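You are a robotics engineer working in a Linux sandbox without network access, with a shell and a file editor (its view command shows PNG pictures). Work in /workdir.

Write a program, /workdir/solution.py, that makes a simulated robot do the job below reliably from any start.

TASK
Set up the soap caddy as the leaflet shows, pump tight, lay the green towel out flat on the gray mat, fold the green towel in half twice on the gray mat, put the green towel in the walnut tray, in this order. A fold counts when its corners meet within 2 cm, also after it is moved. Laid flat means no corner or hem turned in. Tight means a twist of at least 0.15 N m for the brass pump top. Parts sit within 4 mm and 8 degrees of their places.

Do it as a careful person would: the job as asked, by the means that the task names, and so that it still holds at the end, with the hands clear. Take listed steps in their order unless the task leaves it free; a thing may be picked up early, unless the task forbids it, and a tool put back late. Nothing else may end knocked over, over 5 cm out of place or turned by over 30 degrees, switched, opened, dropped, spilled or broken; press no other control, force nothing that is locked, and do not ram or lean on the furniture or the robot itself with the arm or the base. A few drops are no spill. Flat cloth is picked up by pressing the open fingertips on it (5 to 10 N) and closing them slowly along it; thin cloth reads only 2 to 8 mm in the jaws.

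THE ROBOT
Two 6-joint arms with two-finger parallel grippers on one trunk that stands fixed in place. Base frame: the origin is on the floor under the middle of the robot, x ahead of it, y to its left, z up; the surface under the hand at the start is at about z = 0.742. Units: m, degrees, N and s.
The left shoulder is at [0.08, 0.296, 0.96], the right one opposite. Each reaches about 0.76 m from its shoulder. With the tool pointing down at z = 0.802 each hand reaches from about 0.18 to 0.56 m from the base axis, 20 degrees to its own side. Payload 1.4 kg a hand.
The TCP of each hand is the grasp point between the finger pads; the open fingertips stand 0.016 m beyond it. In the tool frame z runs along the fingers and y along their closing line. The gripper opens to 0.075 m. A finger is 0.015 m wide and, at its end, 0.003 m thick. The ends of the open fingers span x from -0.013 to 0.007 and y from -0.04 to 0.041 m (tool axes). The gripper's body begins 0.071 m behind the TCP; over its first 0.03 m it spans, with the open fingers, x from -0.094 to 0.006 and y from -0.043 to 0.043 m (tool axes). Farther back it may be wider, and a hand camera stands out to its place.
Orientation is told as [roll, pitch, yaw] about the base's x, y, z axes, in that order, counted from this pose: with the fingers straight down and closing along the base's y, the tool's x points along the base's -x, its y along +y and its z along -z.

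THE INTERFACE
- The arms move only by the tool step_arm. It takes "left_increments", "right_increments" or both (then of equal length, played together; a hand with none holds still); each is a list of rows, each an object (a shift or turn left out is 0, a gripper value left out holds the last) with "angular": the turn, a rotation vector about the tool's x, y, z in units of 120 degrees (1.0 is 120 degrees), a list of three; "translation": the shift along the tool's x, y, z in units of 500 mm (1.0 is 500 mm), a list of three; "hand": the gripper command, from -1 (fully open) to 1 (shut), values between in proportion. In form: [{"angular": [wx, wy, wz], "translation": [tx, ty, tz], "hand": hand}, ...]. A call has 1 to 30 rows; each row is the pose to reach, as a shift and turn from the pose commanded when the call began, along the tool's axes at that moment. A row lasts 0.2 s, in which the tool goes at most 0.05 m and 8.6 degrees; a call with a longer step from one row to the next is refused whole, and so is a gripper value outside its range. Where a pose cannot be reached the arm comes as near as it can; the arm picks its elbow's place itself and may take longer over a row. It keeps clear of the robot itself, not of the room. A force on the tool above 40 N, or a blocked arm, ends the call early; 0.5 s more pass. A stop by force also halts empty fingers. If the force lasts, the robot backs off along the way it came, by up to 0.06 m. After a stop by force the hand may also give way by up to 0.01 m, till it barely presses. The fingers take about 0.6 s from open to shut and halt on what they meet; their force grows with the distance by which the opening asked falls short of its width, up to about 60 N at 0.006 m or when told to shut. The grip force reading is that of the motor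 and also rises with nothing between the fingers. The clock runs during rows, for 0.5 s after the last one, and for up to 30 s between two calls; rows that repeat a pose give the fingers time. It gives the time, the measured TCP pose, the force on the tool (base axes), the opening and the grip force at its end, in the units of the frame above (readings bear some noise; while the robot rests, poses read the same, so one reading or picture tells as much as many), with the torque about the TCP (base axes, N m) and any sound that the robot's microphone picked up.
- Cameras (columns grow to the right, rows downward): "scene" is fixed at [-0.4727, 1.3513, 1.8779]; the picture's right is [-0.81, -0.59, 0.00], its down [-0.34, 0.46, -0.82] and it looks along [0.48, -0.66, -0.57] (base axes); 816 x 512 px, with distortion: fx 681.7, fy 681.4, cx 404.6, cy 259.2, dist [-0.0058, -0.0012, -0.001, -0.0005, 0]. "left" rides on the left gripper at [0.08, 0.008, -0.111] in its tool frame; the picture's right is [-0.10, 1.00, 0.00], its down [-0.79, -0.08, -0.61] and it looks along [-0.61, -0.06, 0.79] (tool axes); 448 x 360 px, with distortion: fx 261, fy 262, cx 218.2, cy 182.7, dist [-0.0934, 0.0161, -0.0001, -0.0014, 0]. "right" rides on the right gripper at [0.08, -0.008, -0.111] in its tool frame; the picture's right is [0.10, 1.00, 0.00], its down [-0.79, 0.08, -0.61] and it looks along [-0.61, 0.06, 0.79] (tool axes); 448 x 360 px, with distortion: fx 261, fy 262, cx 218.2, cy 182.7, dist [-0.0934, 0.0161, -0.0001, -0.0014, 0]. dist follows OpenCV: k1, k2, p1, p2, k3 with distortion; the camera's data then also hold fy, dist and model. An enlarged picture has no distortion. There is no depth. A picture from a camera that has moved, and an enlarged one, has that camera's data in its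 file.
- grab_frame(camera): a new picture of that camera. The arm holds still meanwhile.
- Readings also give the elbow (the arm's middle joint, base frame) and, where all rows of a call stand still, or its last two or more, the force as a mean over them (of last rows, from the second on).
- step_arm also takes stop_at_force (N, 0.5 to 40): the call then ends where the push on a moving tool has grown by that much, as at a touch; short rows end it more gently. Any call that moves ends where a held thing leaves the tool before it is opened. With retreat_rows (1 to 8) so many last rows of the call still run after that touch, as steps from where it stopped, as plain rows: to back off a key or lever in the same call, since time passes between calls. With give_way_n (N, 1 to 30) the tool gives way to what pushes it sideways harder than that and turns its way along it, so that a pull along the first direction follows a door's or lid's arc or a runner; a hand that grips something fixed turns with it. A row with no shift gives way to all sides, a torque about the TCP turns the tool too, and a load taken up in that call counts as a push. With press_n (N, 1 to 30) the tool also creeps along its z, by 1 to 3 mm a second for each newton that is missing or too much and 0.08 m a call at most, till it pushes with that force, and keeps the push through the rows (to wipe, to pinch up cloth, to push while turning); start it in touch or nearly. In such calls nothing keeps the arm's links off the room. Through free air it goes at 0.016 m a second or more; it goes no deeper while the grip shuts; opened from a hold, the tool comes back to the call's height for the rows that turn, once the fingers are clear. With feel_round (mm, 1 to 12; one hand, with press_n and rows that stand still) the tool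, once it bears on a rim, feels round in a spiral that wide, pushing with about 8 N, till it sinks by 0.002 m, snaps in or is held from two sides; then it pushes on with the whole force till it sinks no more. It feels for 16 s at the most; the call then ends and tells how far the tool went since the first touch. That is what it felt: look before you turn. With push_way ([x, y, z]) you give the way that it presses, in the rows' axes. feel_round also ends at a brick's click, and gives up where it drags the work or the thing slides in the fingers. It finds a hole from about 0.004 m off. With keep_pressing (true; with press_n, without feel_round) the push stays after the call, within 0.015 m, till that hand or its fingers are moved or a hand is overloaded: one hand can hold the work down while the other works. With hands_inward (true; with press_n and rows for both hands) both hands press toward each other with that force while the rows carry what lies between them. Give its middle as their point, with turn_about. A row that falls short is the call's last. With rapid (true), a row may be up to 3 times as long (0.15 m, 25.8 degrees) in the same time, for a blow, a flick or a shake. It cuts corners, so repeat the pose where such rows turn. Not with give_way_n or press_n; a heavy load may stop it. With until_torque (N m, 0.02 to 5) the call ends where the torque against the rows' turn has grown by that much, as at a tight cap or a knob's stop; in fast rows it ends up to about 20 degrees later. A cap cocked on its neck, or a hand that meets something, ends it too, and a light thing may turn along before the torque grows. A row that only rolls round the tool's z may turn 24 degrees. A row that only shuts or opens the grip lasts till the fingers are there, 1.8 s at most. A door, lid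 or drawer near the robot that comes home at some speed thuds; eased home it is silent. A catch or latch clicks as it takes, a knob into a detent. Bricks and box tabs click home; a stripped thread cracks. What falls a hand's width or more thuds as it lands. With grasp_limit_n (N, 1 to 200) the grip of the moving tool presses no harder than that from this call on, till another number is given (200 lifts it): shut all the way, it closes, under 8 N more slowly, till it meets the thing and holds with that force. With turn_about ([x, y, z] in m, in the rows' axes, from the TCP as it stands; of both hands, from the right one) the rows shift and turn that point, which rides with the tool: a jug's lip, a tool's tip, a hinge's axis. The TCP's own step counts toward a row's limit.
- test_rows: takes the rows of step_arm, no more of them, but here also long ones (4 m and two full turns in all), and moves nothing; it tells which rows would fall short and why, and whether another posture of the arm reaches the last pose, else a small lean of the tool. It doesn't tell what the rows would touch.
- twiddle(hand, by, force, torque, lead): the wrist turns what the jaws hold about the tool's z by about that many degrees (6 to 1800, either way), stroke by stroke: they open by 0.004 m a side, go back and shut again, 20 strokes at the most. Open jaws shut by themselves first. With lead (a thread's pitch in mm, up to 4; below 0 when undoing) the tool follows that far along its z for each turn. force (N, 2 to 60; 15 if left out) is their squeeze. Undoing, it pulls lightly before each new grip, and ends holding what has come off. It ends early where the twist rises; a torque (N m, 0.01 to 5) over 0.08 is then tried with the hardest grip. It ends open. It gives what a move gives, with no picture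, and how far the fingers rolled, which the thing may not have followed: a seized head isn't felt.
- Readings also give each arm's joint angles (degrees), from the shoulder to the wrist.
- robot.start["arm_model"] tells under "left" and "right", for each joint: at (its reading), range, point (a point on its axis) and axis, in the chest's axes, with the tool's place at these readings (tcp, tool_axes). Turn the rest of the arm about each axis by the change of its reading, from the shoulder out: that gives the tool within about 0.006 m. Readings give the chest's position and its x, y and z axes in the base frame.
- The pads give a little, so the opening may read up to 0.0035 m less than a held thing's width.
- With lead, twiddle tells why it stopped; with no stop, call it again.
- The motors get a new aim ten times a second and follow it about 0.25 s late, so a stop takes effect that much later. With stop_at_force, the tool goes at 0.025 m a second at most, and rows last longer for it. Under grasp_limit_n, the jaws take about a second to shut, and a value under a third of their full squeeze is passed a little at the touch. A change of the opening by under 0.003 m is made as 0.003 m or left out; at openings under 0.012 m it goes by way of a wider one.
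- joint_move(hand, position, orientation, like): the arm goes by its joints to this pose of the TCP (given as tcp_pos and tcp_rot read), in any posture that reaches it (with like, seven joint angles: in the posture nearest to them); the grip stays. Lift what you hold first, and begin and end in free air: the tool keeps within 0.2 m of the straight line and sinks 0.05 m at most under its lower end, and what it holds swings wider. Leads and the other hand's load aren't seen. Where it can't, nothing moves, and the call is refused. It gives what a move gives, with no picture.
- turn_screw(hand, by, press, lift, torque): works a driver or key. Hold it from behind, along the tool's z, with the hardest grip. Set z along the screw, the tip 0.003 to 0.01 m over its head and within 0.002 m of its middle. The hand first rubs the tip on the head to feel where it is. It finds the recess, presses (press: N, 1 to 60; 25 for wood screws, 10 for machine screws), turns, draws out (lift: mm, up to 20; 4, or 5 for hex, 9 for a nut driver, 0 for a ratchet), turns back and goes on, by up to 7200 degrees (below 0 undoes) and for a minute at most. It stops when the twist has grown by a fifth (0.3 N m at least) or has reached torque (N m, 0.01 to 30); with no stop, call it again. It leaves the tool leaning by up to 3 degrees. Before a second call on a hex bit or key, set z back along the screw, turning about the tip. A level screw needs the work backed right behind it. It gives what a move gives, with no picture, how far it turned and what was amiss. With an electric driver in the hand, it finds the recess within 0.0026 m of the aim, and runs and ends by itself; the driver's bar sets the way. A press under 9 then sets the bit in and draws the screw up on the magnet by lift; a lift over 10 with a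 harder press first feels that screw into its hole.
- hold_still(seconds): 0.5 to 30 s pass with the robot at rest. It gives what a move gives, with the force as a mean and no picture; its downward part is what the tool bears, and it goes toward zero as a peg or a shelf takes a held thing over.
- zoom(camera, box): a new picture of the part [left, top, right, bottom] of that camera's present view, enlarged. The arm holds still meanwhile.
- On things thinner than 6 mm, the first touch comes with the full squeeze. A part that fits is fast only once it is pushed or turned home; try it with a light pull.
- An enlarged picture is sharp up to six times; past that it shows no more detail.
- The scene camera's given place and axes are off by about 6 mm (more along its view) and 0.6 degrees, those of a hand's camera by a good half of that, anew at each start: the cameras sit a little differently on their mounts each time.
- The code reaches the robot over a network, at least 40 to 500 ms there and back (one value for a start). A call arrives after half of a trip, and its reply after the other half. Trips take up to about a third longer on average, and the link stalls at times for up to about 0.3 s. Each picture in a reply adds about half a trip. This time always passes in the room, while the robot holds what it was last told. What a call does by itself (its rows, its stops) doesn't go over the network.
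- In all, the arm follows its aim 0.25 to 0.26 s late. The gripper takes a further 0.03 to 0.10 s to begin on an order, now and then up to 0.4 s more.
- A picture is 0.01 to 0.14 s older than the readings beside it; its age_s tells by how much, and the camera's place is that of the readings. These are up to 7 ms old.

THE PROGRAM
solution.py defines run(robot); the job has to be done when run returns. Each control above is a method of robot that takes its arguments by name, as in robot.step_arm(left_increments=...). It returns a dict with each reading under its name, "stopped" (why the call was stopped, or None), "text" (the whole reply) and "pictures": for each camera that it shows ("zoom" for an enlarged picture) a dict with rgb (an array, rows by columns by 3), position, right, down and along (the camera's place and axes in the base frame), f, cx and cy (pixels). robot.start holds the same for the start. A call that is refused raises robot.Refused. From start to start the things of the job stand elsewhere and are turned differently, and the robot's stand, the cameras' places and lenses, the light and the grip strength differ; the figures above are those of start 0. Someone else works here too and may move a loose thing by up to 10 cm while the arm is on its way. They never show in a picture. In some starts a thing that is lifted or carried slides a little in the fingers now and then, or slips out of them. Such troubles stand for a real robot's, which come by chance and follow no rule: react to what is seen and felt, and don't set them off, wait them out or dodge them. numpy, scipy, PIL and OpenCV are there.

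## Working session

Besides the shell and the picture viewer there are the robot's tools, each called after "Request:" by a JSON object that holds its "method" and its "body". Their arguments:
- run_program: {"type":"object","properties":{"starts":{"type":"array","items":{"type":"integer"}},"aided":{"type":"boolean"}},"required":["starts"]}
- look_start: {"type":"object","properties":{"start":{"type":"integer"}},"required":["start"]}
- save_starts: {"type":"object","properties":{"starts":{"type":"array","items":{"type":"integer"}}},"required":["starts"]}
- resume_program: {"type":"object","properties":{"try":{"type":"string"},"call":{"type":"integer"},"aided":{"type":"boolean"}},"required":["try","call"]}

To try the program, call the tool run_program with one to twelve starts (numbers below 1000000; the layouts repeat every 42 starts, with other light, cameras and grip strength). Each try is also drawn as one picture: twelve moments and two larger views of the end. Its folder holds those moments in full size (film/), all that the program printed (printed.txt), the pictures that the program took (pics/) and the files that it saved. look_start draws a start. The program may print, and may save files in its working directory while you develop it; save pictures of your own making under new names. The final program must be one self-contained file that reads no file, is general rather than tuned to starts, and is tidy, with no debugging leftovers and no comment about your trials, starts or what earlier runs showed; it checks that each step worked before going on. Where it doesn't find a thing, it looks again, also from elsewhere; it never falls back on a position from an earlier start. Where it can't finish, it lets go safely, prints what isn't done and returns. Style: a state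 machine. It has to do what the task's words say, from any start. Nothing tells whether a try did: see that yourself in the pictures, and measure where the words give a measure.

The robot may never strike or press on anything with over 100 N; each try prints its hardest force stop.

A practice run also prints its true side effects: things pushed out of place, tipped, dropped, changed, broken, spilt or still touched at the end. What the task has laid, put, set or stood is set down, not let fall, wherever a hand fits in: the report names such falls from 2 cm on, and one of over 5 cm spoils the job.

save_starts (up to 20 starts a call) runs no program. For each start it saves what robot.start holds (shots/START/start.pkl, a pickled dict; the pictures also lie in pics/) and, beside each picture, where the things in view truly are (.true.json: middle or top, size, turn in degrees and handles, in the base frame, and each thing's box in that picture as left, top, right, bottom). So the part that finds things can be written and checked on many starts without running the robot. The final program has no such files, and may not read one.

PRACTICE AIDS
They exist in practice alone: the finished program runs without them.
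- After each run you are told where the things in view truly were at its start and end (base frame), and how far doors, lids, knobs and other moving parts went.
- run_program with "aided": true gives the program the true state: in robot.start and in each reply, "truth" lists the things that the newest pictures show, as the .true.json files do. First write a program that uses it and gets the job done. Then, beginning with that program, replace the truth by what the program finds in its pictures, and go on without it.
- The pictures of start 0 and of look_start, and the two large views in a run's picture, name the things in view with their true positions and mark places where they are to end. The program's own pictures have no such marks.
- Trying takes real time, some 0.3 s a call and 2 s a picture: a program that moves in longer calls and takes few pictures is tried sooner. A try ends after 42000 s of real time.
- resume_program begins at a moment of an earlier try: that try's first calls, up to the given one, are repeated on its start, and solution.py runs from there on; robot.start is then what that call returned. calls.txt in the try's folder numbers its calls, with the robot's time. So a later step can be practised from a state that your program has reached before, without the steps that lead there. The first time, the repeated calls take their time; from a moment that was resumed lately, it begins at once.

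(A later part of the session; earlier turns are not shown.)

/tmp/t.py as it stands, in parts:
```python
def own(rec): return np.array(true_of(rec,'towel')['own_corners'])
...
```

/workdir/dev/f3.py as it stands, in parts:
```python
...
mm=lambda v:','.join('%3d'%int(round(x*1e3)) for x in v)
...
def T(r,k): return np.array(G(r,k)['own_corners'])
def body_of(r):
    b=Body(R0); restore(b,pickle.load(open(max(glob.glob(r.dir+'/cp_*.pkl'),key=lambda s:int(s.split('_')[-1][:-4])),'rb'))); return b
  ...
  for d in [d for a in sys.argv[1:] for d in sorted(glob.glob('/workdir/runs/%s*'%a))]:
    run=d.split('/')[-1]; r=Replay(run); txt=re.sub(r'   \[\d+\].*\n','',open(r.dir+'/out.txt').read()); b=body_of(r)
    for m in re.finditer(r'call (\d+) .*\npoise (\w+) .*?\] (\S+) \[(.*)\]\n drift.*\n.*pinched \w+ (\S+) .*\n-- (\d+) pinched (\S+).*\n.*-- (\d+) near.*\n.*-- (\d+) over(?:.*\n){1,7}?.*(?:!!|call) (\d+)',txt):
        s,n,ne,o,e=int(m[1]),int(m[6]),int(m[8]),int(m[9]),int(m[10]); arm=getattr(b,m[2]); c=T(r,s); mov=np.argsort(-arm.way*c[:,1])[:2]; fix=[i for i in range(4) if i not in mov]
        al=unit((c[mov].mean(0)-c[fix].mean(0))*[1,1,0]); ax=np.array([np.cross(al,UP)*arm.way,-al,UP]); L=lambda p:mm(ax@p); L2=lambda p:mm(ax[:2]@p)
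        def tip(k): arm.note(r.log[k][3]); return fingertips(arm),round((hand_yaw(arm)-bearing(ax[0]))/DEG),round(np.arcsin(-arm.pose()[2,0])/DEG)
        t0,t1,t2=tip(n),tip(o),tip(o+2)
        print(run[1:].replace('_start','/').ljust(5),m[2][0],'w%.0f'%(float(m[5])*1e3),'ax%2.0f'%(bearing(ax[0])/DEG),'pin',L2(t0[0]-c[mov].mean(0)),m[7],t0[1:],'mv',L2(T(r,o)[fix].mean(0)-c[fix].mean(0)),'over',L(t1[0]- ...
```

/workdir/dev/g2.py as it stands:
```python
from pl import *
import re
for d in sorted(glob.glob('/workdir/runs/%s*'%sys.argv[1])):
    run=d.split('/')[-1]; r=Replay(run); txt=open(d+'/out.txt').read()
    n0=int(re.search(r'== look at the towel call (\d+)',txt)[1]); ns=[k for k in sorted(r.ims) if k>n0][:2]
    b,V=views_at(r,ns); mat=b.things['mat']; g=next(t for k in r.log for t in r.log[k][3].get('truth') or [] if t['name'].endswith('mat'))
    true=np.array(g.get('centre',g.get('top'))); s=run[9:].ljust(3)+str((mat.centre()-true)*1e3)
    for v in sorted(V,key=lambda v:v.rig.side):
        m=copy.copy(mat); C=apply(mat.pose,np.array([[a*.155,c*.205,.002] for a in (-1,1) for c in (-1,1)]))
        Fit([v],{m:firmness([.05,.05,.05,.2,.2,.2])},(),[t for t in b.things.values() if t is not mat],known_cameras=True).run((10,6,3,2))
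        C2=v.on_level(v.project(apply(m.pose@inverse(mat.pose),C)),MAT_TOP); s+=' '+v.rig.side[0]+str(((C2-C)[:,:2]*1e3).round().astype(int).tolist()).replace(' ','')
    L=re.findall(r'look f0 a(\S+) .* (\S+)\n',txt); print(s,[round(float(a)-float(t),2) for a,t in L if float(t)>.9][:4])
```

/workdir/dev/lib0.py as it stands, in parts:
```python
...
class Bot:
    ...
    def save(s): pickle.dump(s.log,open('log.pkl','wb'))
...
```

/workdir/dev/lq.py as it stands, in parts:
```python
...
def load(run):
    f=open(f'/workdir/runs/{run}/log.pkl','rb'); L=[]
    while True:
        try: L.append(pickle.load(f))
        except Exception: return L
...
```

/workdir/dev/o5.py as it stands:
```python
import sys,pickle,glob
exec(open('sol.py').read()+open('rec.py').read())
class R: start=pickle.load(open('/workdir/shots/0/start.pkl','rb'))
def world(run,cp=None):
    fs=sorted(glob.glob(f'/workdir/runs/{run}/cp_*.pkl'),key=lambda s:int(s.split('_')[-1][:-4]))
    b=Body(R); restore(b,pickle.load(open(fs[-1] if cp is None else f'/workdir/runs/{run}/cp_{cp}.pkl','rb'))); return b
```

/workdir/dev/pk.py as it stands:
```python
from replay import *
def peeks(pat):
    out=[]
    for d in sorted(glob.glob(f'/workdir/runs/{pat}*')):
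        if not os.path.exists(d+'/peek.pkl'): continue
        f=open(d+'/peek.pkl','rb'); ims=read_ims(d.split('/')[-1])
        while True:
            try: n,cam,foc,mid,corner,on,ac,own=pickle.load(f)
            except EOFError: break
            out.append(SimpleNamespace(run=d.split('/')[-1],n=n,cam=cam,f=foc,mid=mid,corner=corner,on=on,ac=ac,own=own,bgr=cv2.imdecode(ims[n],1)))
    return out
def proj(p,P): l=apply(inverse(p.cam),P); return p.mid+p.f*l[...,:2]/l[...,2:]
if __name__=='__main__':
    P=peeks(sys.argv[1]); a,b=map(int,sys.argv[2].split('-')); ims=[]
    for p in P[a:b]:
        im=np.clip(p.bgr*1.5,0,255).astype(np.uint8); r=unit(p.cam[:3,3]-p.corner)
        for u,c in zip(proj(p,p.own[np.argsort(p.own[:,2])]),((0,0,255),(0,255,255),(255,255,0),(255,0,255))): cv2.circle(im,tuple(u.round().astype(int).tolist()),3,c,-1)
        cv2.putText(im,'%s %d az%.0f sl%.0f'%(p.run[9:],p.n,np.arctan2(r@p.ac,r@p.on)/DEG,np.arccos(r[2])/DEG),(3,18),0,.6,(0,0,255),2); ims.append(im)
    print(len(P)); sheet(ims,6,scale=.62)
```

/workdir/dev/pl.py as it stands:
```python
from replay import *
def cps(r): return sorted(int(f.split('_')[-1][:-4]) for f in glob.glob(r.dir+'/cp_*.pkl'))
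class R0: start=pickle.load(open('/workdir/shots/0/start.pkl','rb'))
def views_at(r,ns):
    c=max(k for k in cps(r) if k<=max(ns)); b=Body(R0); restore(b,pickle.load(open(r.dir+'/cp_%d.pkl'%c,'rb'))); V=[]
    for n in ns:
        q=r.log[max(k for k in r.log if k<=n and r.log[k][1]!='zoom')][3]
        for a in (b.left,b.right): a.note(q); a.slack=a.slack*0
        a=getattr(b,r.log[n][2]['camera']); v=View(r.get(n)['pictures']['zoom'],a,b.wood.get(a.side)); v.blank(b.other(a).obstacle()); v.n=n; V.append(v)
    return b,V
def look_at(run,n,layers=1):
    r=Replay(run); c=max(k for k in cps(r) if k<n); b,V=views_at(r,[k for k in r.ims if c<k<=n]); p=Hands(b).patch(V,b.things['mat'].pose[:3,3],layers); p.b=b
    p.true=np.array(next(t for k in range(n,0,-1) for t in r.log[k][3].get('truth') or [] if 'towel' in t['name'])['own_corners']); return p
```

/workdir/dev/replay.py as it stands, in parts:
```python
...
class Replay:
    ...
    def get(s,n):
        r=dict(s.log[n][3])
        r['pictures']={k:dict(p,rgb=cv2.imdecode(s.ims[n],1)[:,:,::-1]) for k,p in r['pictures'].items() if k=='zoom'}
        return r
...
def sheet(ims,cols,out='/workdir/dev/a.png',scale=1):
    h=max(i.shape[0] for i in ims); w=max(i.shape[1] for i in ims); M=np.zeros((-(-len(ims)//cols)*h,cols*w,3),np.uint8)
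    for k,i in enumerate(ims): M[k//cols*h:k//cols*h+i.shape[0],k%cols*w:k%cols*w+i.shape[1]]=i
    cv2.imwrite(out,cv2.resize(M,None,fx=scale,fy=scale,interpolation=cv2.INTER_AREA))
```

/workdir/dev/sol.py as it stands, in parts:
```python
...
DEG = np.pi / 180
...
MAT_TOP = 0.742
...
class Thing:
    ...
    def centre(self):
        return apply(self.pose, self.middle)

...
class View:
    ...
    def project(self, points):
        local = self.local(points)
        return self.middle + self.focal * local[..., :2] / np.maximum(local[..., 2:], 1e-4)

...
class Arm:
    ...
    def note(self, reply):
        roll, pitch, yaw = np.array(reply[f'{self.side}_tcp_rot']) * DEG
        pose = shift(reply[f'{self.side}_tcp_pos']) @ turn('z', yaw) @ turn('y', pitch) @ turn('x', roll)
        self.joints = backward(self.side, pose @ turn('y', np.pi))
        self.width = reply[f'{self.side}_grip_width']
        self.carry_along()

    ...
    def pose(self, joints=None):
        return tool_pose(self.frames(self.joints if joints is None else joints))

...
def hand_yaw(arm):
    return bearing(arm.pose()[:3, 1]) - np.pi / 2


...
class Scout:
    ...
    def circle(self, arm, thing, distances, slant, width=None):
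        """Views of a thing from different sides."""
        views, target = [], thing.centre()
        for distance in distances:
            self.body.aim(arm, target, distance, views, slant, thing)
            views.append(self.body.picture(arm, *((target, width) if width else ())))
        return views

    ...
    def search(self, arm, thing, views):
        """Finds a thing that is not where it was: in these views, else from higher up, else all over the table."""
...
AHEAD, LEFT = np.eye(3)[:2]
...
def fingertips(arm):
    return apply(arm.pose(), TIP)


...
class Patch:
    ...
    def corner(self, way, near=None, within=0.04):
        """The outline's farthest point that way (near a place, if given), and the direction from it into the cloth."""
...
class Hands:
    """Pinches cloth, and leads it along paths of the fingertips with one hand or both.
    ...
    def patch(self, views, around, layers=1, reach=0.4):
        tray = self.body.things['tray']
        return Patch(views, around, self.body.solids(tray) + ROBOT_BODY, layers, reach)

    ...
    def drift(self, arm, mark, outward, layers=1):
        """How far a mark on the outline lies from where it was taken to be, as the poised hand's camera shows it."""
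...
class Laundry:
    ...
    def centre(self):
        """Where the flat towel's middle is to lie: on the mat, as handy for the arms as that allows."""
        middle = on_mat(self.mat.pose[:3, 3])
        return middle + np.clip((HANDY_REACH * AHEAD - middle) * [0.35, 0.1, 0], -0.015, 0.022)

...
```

View /workdir/dev/a.png

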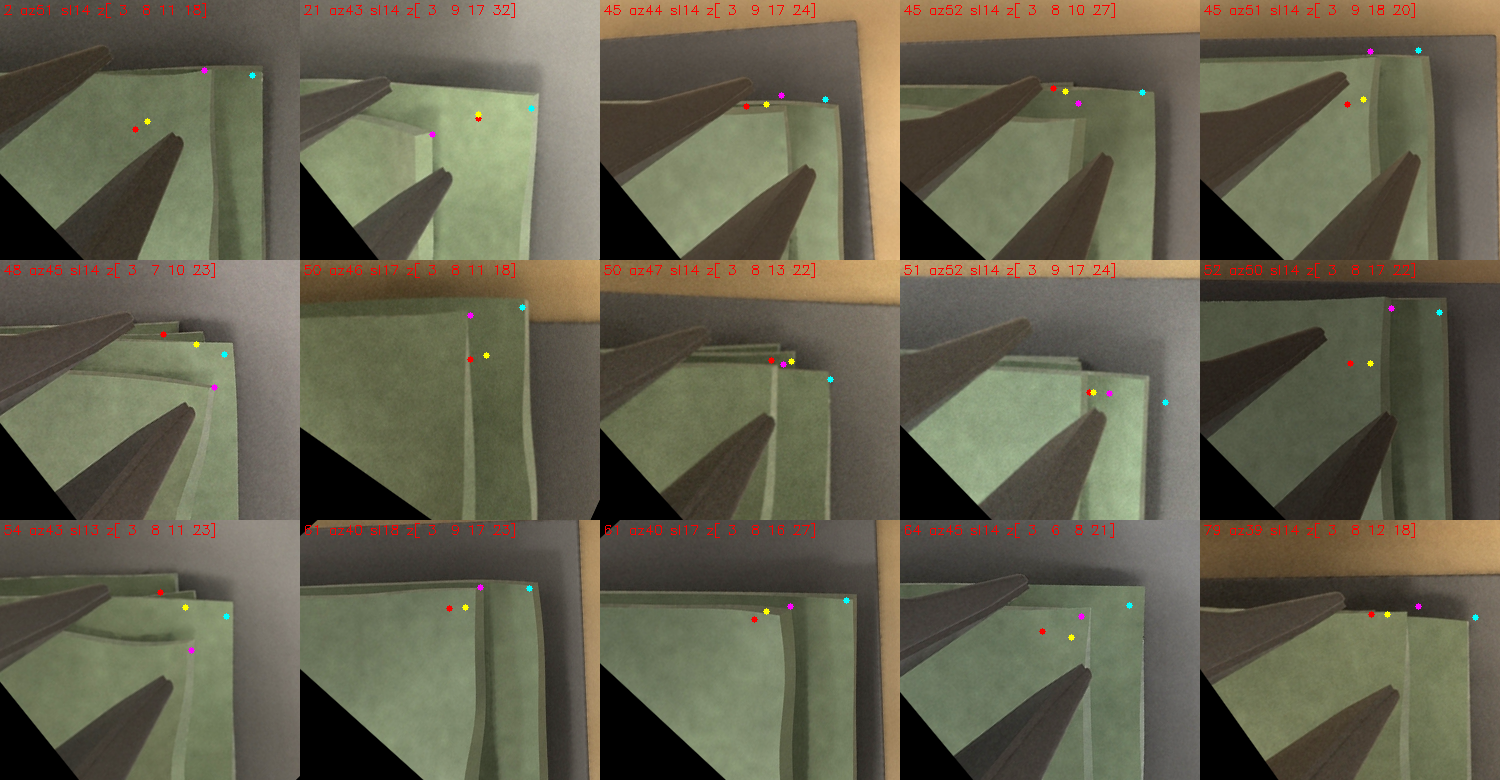

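```bash
cd /workdir/dev; export OMP_NUM_THREADS=1; cat > g4.py <<'E'
from f3 import *
from pk import peeks
from pl import views_at
ims=[]
for d in sorted(glob.glob('/workdir/runs/057*')):
    run=d.split('/')[-1]; r=Replay(run); txt=re.sub(r'   \[\d+\].*\n','',open(r.dir+'/out.txt').read()); b=body_of(r); P=[p for p in peeks(run) if p.run==run]
    g=next(t for k in r.log for t in r.log[k][3].get('truth') or [] if t['name'].endswith('mat')); off=(b.things['mat'].centre()-np.array(g.get('centre',g.get('top'))))*[1,1,0]
    for m in re.finditer(r'call (\d+) .*\npoise (\w+) .*?\] (\S+) \[(.*)\]\n drift.*\n.*pinched \w+ (\S+) .*\n-- (\d+) pinched (\S+).*\n.*-- (\d+) near.*\n.*-- (\d+) over(?:.*\n){1,7}?.*(?:!!|call) (\d+)',txt):
        s,n,ne,o,e=int(m[1]),int(m[6]),int(m[8]),int(m[9]),int(m[10]); arm=getattr(b,m[2]); p=next(p for p in P if p.n>o); ax=np.array([p.on,p.ac]); L=lambda v:mm(ax@v)
        k=np.argsort(p.own[:,2]); C=lambda j:T(r,j)[k]+off
        arm.note(r.log[o][3]); t=fingertips(arm); aim=p.corner-.034*p.on-float(m[7])/1e3*p.ac
        print(run[9:].ljust(2),m[2][0],'meas',mm(ax@p.corner-(C(ne)[:2]@ax.T).max(0)),'z',mm(C(ne)[:2,2]-MAT_TOP),'moved',L((C(e)-C(ne))[0]),'pos',L(t-aim),'L3-t',L(C(e)[2]-t),'L4-t',L(C(e)[3]-t),m[7],'zmov',mm(C(s)[2:,2]-MAT_TOP),'L3-L1',L(C(e)[2]-C(e)[0]))
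        _,V=views_at(r,[max(j for j in r.ims if j<n),ne]); 
        for v in V:
            im=np.clip(v.rgb[:,:,::-1]*1.3,0,255).astype(np.uint8).copy()
            for u in v.project(C(v.n)): cv2.circle(im,tuple(np.clip(u,-999,999).round().astype(int).tolist()),2,(0,0,255),-1)
            cv2.putText(im,run[9:],(3,24),0,.8,(0,0,255),2); ims.append(im[:260])
sheet(ims[:16],4,scale=.9)
E
python g4.py
```

```text
2  l meas   5,  9 z   4, 20 moved   0,  0 pos   4, -1 L3-t  51, 69 L4-t  39, 70 62.9 zmov   9,  3 L3-L1  29, 14
21 r meas   1,  0 z   3, 11 moved   2,  0 pos   2,  1 L3-t  46, 63 L4-t  21, 56 61.5 zmov  14,  3 L3-L1  13,  3
45 l meas   6,  5 z  11, 18 moved   3,  2 pos   4,  0 L3-t  43, 62 L4-t  32, 63 62.6 zmov  15,  3 L3-L1  20,  2
45 l meas   2, -2 z   4, 12 moved   0,  0 pos   3, -2 L3-t  48, 64 L4-t  32, 62 62.1 zmov  19,  3 L3-L1  22, -1
45 l meas   4,  2 z   6, 17 moved   1,  0 pos   2, -1 L3-t  42, 70 L4-t  30, 70 58.1 zmov  10,  5 L3-L1  18, 13
48 r meas   1, -7 z   3,  7 moved   4,  1 pos   1,  0 L3-t  44, 65 L4-t  42, 57 61.6 zmov  12,  3 L3-L1  15, -5
50 r meas   0,  1 z   3, 14 moved   2,  1 pos   2,  2 L3-t  44, 68 L4-t  31, 66 56.7 zmov  20,  7 L3-L1  13, 13
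50 r meas   1,  0 z   3,  9 moved   4,  0 pos  -1, -1 L3-t  48, 62 L4-t  36, 65 65.3 zmov  18,  3 L3-L1  15, -5
51 l meas   0,  4 z   5, 14 moved   2,  0 pos   1, -1 L3-t  53, 64 L4-t  39, 66 69.5 zmov  13,  3 L3-L1  19, -2
52 l meas   3,  0 z   7, 16 moved   1,  0 pos   2,  0 L3-t  47, 72 L4-t  35, 73 58.9 zmov   8,  3 L3-L1  22, 13
54 r meas   2, -9 z   3,  7 moved   2,  1 pos   1,  0 L3-t  44, 65 L4-t  35, 56 61.5 zmov  12,  3 L3-L1  16, -6
61 l meas   3, -1 z   4, 18 moved   0,  0 pos   3,  0 L3-t  44, 63 L4-t  32, 63 57.3 zmov  11,  3 L3-L1  20,  5
61 l meas   4,  0 z   3, 13 moved   1,  0 pos   1, -2 L3-t  50, 65 L4-t  36, 64 60.3 zmov  11,  3 L3-L1  23,  5
64 r meas   2, -1 z   4, 17 moved   1,  0 pos   1,  0 L3-t  46, 70 L4-t  34, 67 62.6 zmov  18,  5 L3-L1  22,  7
79 r meas   0,  1 z   3,  9 moved   0,  0 pos   1,  0 L3-t  55, 60 L4-t  41, 62 61.8 zmov  19,  3 L3-L1  26, -1
```

View /workdir/dev/a.png

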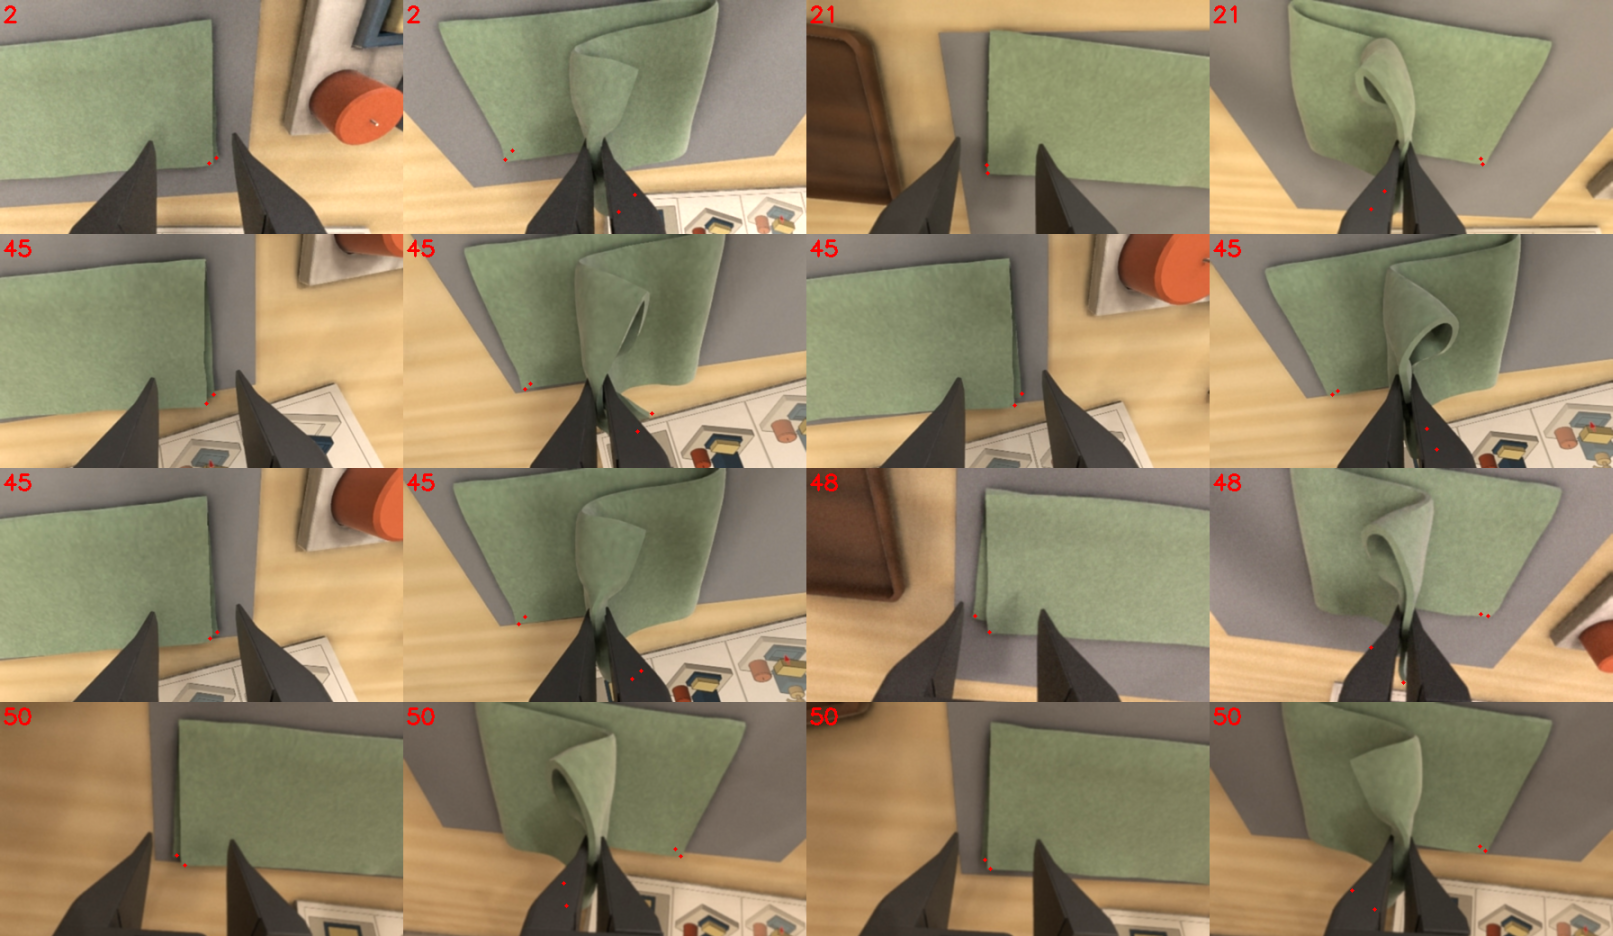

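```bash
cd /workdir/dev; export OMP_NUM_THREADS=1; cat > g5.py <<'E'
from f3 import *
from pk import peeks
from pl import views_at
R=[]
for d in sorted(glob.glob('/workdir/runs/057*')):
    run=d.split('/')[-1]; r=Replay(run); txt=re.sub(r'   \[\d+\].*\n','',open(r.dir+'/out.txt').read()); b=body_of(r); P=[p for p in peeks(run) if p.run==run]
    for m in re.finditer(r'call (\d+) .*\npoise (\w+) .*?\] (\S+) \[(.*)\]\n drift.*\n.*pinched \w+ (\S+) .*\n-- (\d+) pinched (\S+).*\n.*-- (\d+) near.*\n.*-- (\d+) over(?:.*\n){1,7}?.*(?:!!|call) (\d+)',txt):
        s,n,ne,o,e=int(m[1]),int(m[6]),int(m[8]),int(m[9]),int(m[10]); arm=getattr(b,m[2]); p=next(p for p in P if p.n>o); ax=np.array([p.on,p.ac])
        k=np.argsort(p.own[:,2]); C=T(r,e)[k]
        arm.note(r.log[n][3]); t0=fingertips(arm); arm.note(r.log[o][3]); t=fingertips(arm); tilt=np.arcsin(-arm.pose()[2,0])/DEG
        b2,V=views_at(r,[max(j for j in r.ims if j<n),ne]); H=Hands(b2); out=[]
        for side in (1,-1):
            q=[]
            for v,tt,end,off in ((V[0],t0,-1,.012),(V[1],t,1,.034)):
                pl=tt+end*off*p.on+side*.062*p.ac; pa=H.patch([v],pl,2,.07); q.append(pa.corner(end*p.on+side*p.ac,pl)[0]-tt)
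            out.append(q)
        far,near=[(q[0]-q[1])@p.ac for q in out]; true=(C[2:].mean(0)-C[:2].mean(0))@p.ac
        print(run[9:].ljust(2),m[2][0],'tilt %2.0f'%tilt,'far near true',mm([far,near,true]),'widths',mm([(out[0][i]-out[1][i])@p.ac for i in (0,1)]),'along far/near',mm([out[j][i]@p.on for i in (0,1) for j in (0,1)]),'res',mm([(C[2:].mean(0)-C[:2].mean(0))@p.on]))
        R.append((far*1e3,near*1e3,tilt,true*1e3,*[out[j][i]@p.on*1e3 for i in (0,1) for j in (0,1)],(C[2:].mean(0)-C[:2].mean(0))@p.on*1e3,float(m[5])*1e3,arm.way))
R=np.array(R); np.save('/tmp/R.npy',R)
for w in (0,.3,.5,.7,1):
    e=R[:,3]-w*R[:,0]-(1-w)*R[:,1]; A=np.stack([R[:,2]*0+1,R[:,2]**2/400],1); c=np.linalg.lstsq(A,e,rcond=None)[0]; print(w,c,(e-A@c).std().round(1))
E
python g5.py
```

```text
2  l tilt 10 far near true   1, 10, 13 widths 126,135 along far/near -17,-18, 31, 18 res  22
21 r tilt 20 far near true   1,  0, -1 widths 131,130 along far/near -13,-19, 32, 32 res   1
45 l tilt 11 far near true  -3,  1,  2 widths 127,131 along far/near  -5,-15, 31, 23 res  12
45 l tilt 10 far near true  -1, -2, -2 widths 127,127 along far/near -10,-15, 34, 31 res  13
45 l tilt 21 far near true  -1,  6, 13 widths 122,129 along far/near -20,-17, 33, 26 res  10
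48 r tilt 20 far near true   1, -7, -8 widths 128,120 along far/near  -2,-11, 33, 32 res  10
50 r tilt 20 far near true   2,  7, 11 widths 121,126 along far/near -15,-15, 32, 29 res   5
50 r tilt 10 far near true  -1, -8, -3 widths 133,126 along far/near -13,-16, 34, 33 res   6
51 l tilt 10 far near true  -1, -3, -1 widths 130,128 along far/near -15,-18, 35, 27 res  11
52 l tilt 21 far near true   2,  6, 13 widths 123,127 along far/near -14,-13, 32, 26 res  14
54 r tilt 20 far near true   0, -7, -9 widths 128,121 along far/near  -6,-11, 33, 36 res   9
61 l tilt -0 far near true   1,  7,  5 widths 122,128 along far/near -14,-15, 33, 25 res  12
61 l tilt -0 far near true  -1, -1,  3 widths 129,129 along far/near -12,-13, 33, 27 res  14
64 r tilt 20 far near true   0,  3,  6 widths 129,132 along far/near  -8,-16, 33, 22 res  12
79 r tilt 10 far near true  -1,  1,  1 widths 122,124 along far/near -11,-13, 32, 30 res  17
0 [1.4 1.1] 3.0
0.3 [1.7 0.9] 3.8
0.5 [2.  0.8] 4.5
0.7 [2.3 0.8] 5.4
1 [2.6 0.6] 6.7
```

```bash
cd /workdir/dev; python - <<'E'
import numpy as np, itertools
np.set_printoptions(precision=2,suppress=True)
R=np.load('/tmp/R.npy'); names=['far','near','tilt','lat','pf','pn','of','on','res','w','way']
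for w in (0,.5,1):
    y=R[:,8]+w*R[:,6]+(1-w)*R[:,7]; print('w',w,y.mean().round(1),y.std().round(1),np.delete(y,1).std().round(1))
    for cols in [(2,),(4,),(5,),(9,),(10,),(2,10),(2,4)]:
        A=np.c_[np.ones(len(R)),R[:,cols]]; c=np.linalg.lstsq(A,y,rcond=None)[0]; print('   ',[names[k] for k in cols],c,(y-A@c).std().round(1))
E
```

```text
w 0 39.0 4.0 3.8
    ['tilt'] [40.99 -0.14] 3.9
    ['pf'] [41.9   0.24] 3.9
    ['pn'] [53.49  0.96] 3.3
    ['w'] [41.17 -0.25] 4.0
    ['way'] [39.05  0.02] 4.0
    ['tilt', 'way'] [41.62 -0.19 -0.64] 3.9
    ['tilt', 'pf'] [44.63 -0.17  0.28] 3.7
w 0.5 41.5 3.9 3.2
    ['tilt'] [44.57 -0.23] 3.5
    ['pf'] [42.48  0.08] 3.8
    ['pn'] [50.41  0.59] 3.6
    ['w'] [38.76  0.32] 3.9
    ['way'] [41.44  1.21] 3.7
    ['tilt', 'way'] [44.04 -0.19  0.54] 3.5
    ['tilt', 'pf'] [46.31 -0.24  0.13] 3.4
w 1 44.0 4.6 3.7
    ['tilt'] [48.14 -0.31] 4.1
    ['pf'] [43.06 -0.08] 4.6
    ['pn'] [47.33  0.22] 4.6
    ['w'] [36.35  0.9 ] 4.5
    ['way'] [43.84  2.4 ] 4.0
    ['tilt', 'way'] [46.47 -0.19  1.72] 3.8
    ['tilt', 'pf'] [47.99 -0.31 -0.01] 4.1
```

```bash
cd /workdir/dev; export OMP_NUM_THREADS=1; cat > tv.py <<'E'
from pl import *
import re
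ims=[]
for d in [d for a in sys.argv[1:] for d in sorted(glob.glob('/workdir/runs/%s*'%a))]:
    run=d.split('/')[-1]; r=Replay(run)
    for m in re.finditer(r'!! (\d+) tray a(\S+) .* mis (\d+) over (\S+)',open(d+'/out.txt').read()):
        n=int(m[1]); im=np.clip(cv2.imdecode(r.ims[n],1)*1.3,0,255).astype(np.uint8)[:230,50:400].copy()
        cv2.putText(im,'%s %s m%s o%s'%(run[9:],m[2],m[3],m[4]),(3,18),0,.6,(0,0,255),2); ims.append(im)
sheet(ims,5,scale=.9)
E
python tv.py 057; grep -n "TRAY_SIZE =" src/*
```

```text
src/20_things.py:163:TRAY_SIZE = (0.18, 0.23, 0.022)
```

View /workdir/dev/a.png

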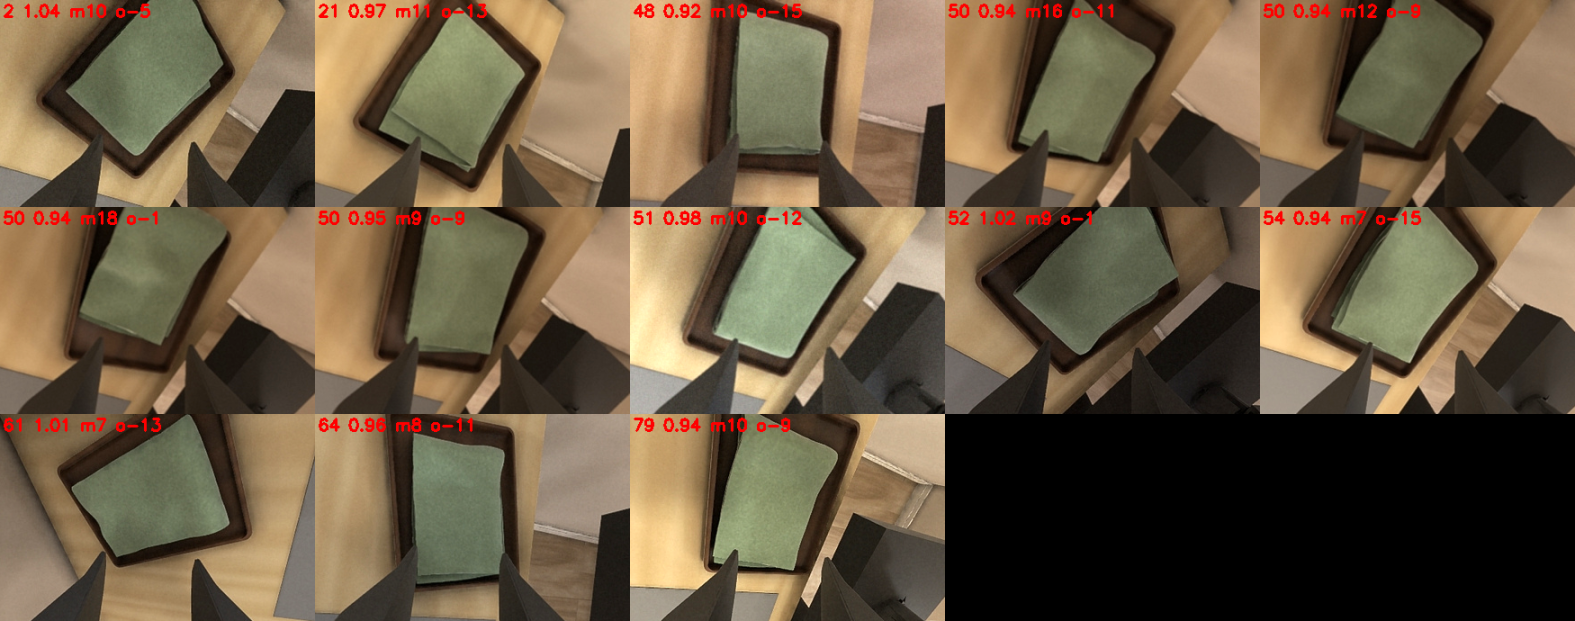

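```bash
cd /workdir/dev; export OMP_NUM_THREADS=1
cat > g6.py <<'E'
from f3 import *
from pl import views_at
for d in [d for a in sys.argv[1:] for d in sorted(glob.glob('/workdir/runs/%s*'%a))]:
    run=d.split('/')[-1]; r=Replay(run); txt=re.sub(r'   \[\d+\].*\n','',open(r.dir+'/out.txt').read()); b=body_of(r)
    g=next(t for k in r.log for t in r.log[k][3].get('truth') or [] if t['name'].endswith('mat')); off=(b.things['mat'].centre()-np.array(g.get('centre',g.get('top'))))*[1,1,0]
    B=txt.split('== ')[1:]
    for blk,nx in zip(B,B[1:]):
        if not(blk.startswith('fold') and 'apex' in blk and ' over' in blk): continue
        s=int(re.search(r'call (\d+)',blk)[1]); n,ap,o=[int(re.search(r'-- (\d+) '+k,blk)[1]) for k in ('pinched','apex','over')]; e=int(re.search(r'call (\d+)',nx)[1])+3
        c=T(r,s); out=run[9:].ljust(2)
        for arm,j in ((b.left,ap-1),(b.right,ap)):
            k=sorted(np.argsort(-arm.way*c[:,1])[:2],key=lambda i:c[i,0]); C=lambda q:T(r,q)[k]+off; L=lambda v:mm(v[:2])
            b2,(v,)=views_at(r,[j]); m=Hands(b2).patch([v],C(ap)[1],1,.07).corner(AHEAD+arm.way*LEFT,C(ap)[1])[0]
            arm.note(r.log[n][3]); t0=fingertips(arm); w=arm.width; arm.note(r.log[o][3]); t=fingertips(arm)
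            out+=' | pin %s me %s mv %s t %s un %s =%s y%d'%(L(t0-C(s)[0]),L(m-C(ap)[1]),L(C(e)[1]-C(ap)[1]),L(t-m),L(C(e)[0]-t),L(C(e)[0]-C(e)[1]),abs(hand_yaw(arm))/DEG)
        print(out.replace('  ',' '))
E
python g6.py 057
```

```text
2 | pin 22,-25 me -2, 0 mv  0, 0 t -39,-26 un 43, 18 = 2, -8 y90 | pin 23, 22 me -1, 2 mv  2, 1 t -33, 13 un 35,-18 = -1, -4 y269
21 | pin 19,-22 me -3, 2 mv  3, -1 t -33,-13 un 41, 11 = 1, 1 y93 | pin 22, 22 me  1, -1 mv -1, 0 t -36, 26 un 37,-24 = 3, 2 y86
45 | pin 24,-21 me -2, -1 mv  0, 0 t -38,-23 un 42, 15 = 1, -9 y93 | pin 20, 25 me  1, -1 mv  7, 2 t -30, 17 un 37,-19 = 0, -5 y86
45 | pin 22,-21 me  0, 0 mv -1, 1 t -36,-25 un 37, 18 = 1, -9 y90 | pin 18, 23 me  0, 0 mv  4, 1 t -34, 12 un 37,-16 = -2, -4 y89
45 | pin 23,-23 me  3, -1 mv  0, 1 t -37,-26 un 38, 23 = 3, -5 y89 | pin 17, 25 me -2, -1 mv  2, 0 t -35, 13 un 35,-13 = -3, -1 y269
45 | pin 25,-22 me  2, -1 mv  0, 0 t -37,-26 un 38, 17 = 3, -9 y91 | pin 19, 26 me -1, -1 mv  4, 0 t -34, 14 un 38,-18 = -1, -4 y88
48 | pin 20,-26 me  1, -2 mv  2, -1 t -34,-15 un 34, 24 = -2, 8 y89 | pin 24, 21 me  0, 0 mv  0, -1 t -37, 25 un 49, -8 = 12, 18 y269
50 | pin 23,-23 me  1, -2 mv  4, -1 t -32,-15 un 36, 19 = 0, 4 y89 | pin 18, 27 me  1, 2 mv -1, -2 t -36, 25 un 37,-19 = 3, 10 y269
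50 | pin 18,-24 me  0, 1 mv  4, 0 t -33,-14 un 36, 18 = 0, 4 y93 | pin 18, 28 me -2, 2 mv  0, -1 t -35, 27 un 37,-23 = 0, 7 y87
51 | pin 21,-26 me -3, 2 mv  0, 0 t -38,-28 un 42, 18 = 2, -8 y90 | pin 23, 23 me  0, 4 mv  4, 1 t -30, 15 un 33,-20 = -1, -2 y89
52 | pin 25,-23 me -2, 1 mv -1, 0 t -36,-28 un 40, 19 = 3, -8 y90 | pin 22, 25 me  3, 2 mv  1, 1 t -34, 14 un 32,-20 = -1, -5 y89
54 | pin 17,-25 me -2, 1 mv  2, 0 t -35,-13 un 34, 18 = -4, 5 y88 | pin 20, 23 me  1, 2 mv  0, -1 t -37, 24 un 45,-14 = 9, 13 y267
61 | pin 24,-21 me  0, 1 mv  0, 0 t -38,-24 un 41, 16 = 3, -8 y92 | pin 19, 24 me  3, 2 mv  2, 1 t -31, 15 un 28,-19 = -3, -4 y88
61 | pin 18,-23 me  1, 1 mv  2, 0 t -38,-26 un 44, 21 = 4, -4 y85 | pin 22, 25 me  4, 2 mv  1, -1 t -32, 12 un 31,-20 = 2, -4 y269
64 | pin 21,-24 me -2, 0 mv  3, 0 t -32,-13 un 35, 20 = -2, 7 y88 | pin 24, 20 me -2, 2 mv -1, 0 t -36, 22 un 43,-10 = 6, 13 y267
79 | pin 23,-23 me  3, -2 mv  4, 0 t -35,-14 un 38, 20 = 1, 4 y89 | pin 21, 24 me -2, -1 mv  1, 0 t -38, 27 un 38,-17 = -3, 9 y269
```

```bash
cd /workdir/dev; cat ed.py; cat dry.py
```

```text
def ed(f,*pairs):
    p='/workdir/dev/src/'+f if not f.startswith('/') else f; s=open(p).read()
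    for a,b in zip(pairs[::2],pairs[1::2]):
        assert s.count(a)==1,(s.count(a),a)
        s=s.replace(a,b)
    open(p,'w').write(s)
def cut(f,a,b,new):
    """replace from the start of a up to (not including) b"""
    p='/workdir/dev/src/'+f; s=open(p).read(); assert s.count(a)==1,(s.count(a),a)
    i=s.index(a); j=s.index(b,i+len(a)) if b else len(s)
    open(p,'w').write(s[:i]+new+s[j:])
exec(open('o5.py').read())
import io,contextlib
note=peek=lambda *a:None; Laundry.check_corner=note
def poly_patch(P):
    P=np.array(P)
    def votes(s,views,colour,solids=()):
        m=np.zeros(s.points.shape[:2],np.uint8); cv2.fillPoly(m,[np.round(s.cells(P)).astype(np.int32)],1); return m*1.,np.ones(m.shape)
    Chart.votes=votes; return Patch([],P.mean(0),[])
def rect(c,l,w): return [c+[sx*w/2,sy*l/2,0] for sx,sy in ((1,1),(1,-1),(-1,-1),(-1,1))]
def drive(s,paths,**k):
    for a,p in paths.items(): a.joints=np.array(p[-1]); a.width=max(a.opening,.004)
    return True
Body.drive=drive
def send(s,**k):
    for a in (s.left,s.right):
        if a.side+'_increments' in k: a.width=.004
    return True
Body.send=send; Body.picture=lambda s,a,*k:None; Hands.drift=lambda *a:np.zeros(3)
Laundry.look_in_tray=lambda s:s.look_at(s.body.right,s.tray.centre(),4)
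Body.picture=lambda s,a,*k:SimpleNamespace(eye=(a.pose()@a.rig.mount())[:3,3])
def make(mx,my):
    b=world('049_start0'); T=b.things; d=np.array([mx,my,0])-T['mat'].pose[:3,3]*[1,1,0]
    for t in T.values(): t.pose=shift(d)@t.pose
    T['leaflet'].pose=shift([mx+.2,my+.18,TABLE])
    b.unseen['right']=Solid(shift([.5,my-1.09,1]),(2,1,2))
    for n in ('bottle','pump','candle','dish','soap'): Seat(T,n).assume_filled(0)
    l=Laundry(b,Scout(b)); l.hands.stand_by(b.left); l.hands.stand_by(b.right); return b,l
def seen(P): p=poly_patch(P); Hands.patch=lambda *a:p; return p
def shake(l,arm):
    c=l.centre(); l.hands.stand_by(l.body.other(arm)); l.hands.pinch({arm:l.hands.poise(arm,c+[0,.1*arm.way,0],[0],.05)}); l.take_heap=lambda *p:arm
    y=(.19 if arm.way>0 else -.24)-.405*arm.way; l.shake_out(seen([c+[-.04,y,0],c+[.05,y+.15*arm.way,0],c+[-.13,y+.15*arm.way,0]]),0)
def lay(l,way,ang):
    c=l.centre(); A=[c+[.125*way,.175,0],c+[.125*way,-.175,0]]
    if ang: A=[c+[-.1,.215,0],c+[.1,-.07,0]] if ang>0 else [c+[.1,.07,0],c+[-.1,-.215,0]]
    l.lay_out([(p,unit(c-.05*AHEAD*abs(ang)-p)) for p in A],way)
def heap(l):
    c=l.centre(); l.trail(l.take_heap(seen(rect(c+[.23,-.42,0],.2,.14)),0))
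def stow(l): c=l.centre(); l.stow(seen(rect(np.array([SX(c),c[1]+(.085-DR(c))*(-1 if c[1]>.03 else 1),.742]),.18,.13)))
SX=lambda c:c[0]+.05-np.clip(c[0]+.05-.42,0,.11)
DR=lambda c:np.clip(.178+.3-.39-c[1]*(1 if c[1]>.03 else -1),0,.09)
def fold2(l):
    c=l.centre(); m=np.array([SX(c),c[1],.742]); p=poly_patch(rect(m,.355,.128)); seen(rect(m+DR(c)*l.folder().way*LEFT,.355,.128)); l.fold_across(p)
steps=dict(heap=heap,shakeL=lambda l:shake(l,l.body.left),shakeR=lambda l:shake(l,l.body.right),layP=lambda l:lay(l,1,1),layM=lambda l:lay(l,1,-1),layF=lambda l:lay(l,1,0),layN=lambda l:lay(l,-1,0),
 fold1=lambda l:l.fold_lengthwise([poly_patch(rect(l.centre(),.355,.255)),seen(rect(l.centre()+(SX(l.centre())-l.centre()[0]-.065)*AHEAD,.355,.255))][0]),fold2=fold2,stow=stow)
for m in [(.355,.155),(.355,-.045),(.405,-.095),(.455,.155),(.455,-.045),(.505,.005),(.455,.055)]:
    for n,f in steps.items():
        if len(sys.argv)>1 and n not in sys.argv: continue
        b,l=make(*m); o=io.StringIO()
        try:
            with contextlib.redirect_stdout(o):
                seen(rect(l.centre(),.3,.2)); l.look(); f(l); l.look()
            if len(sys.argv)>1: print(m,n,o.getvalue().replace('\n',' ').replace('course ','').replace('. ',' ').replace('  ',' '))
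        except Setback as e: print(m,n,e,[(t.name,t.lineno) for t in traceback.extract_tb(e.__traceback__)[2:]])
```

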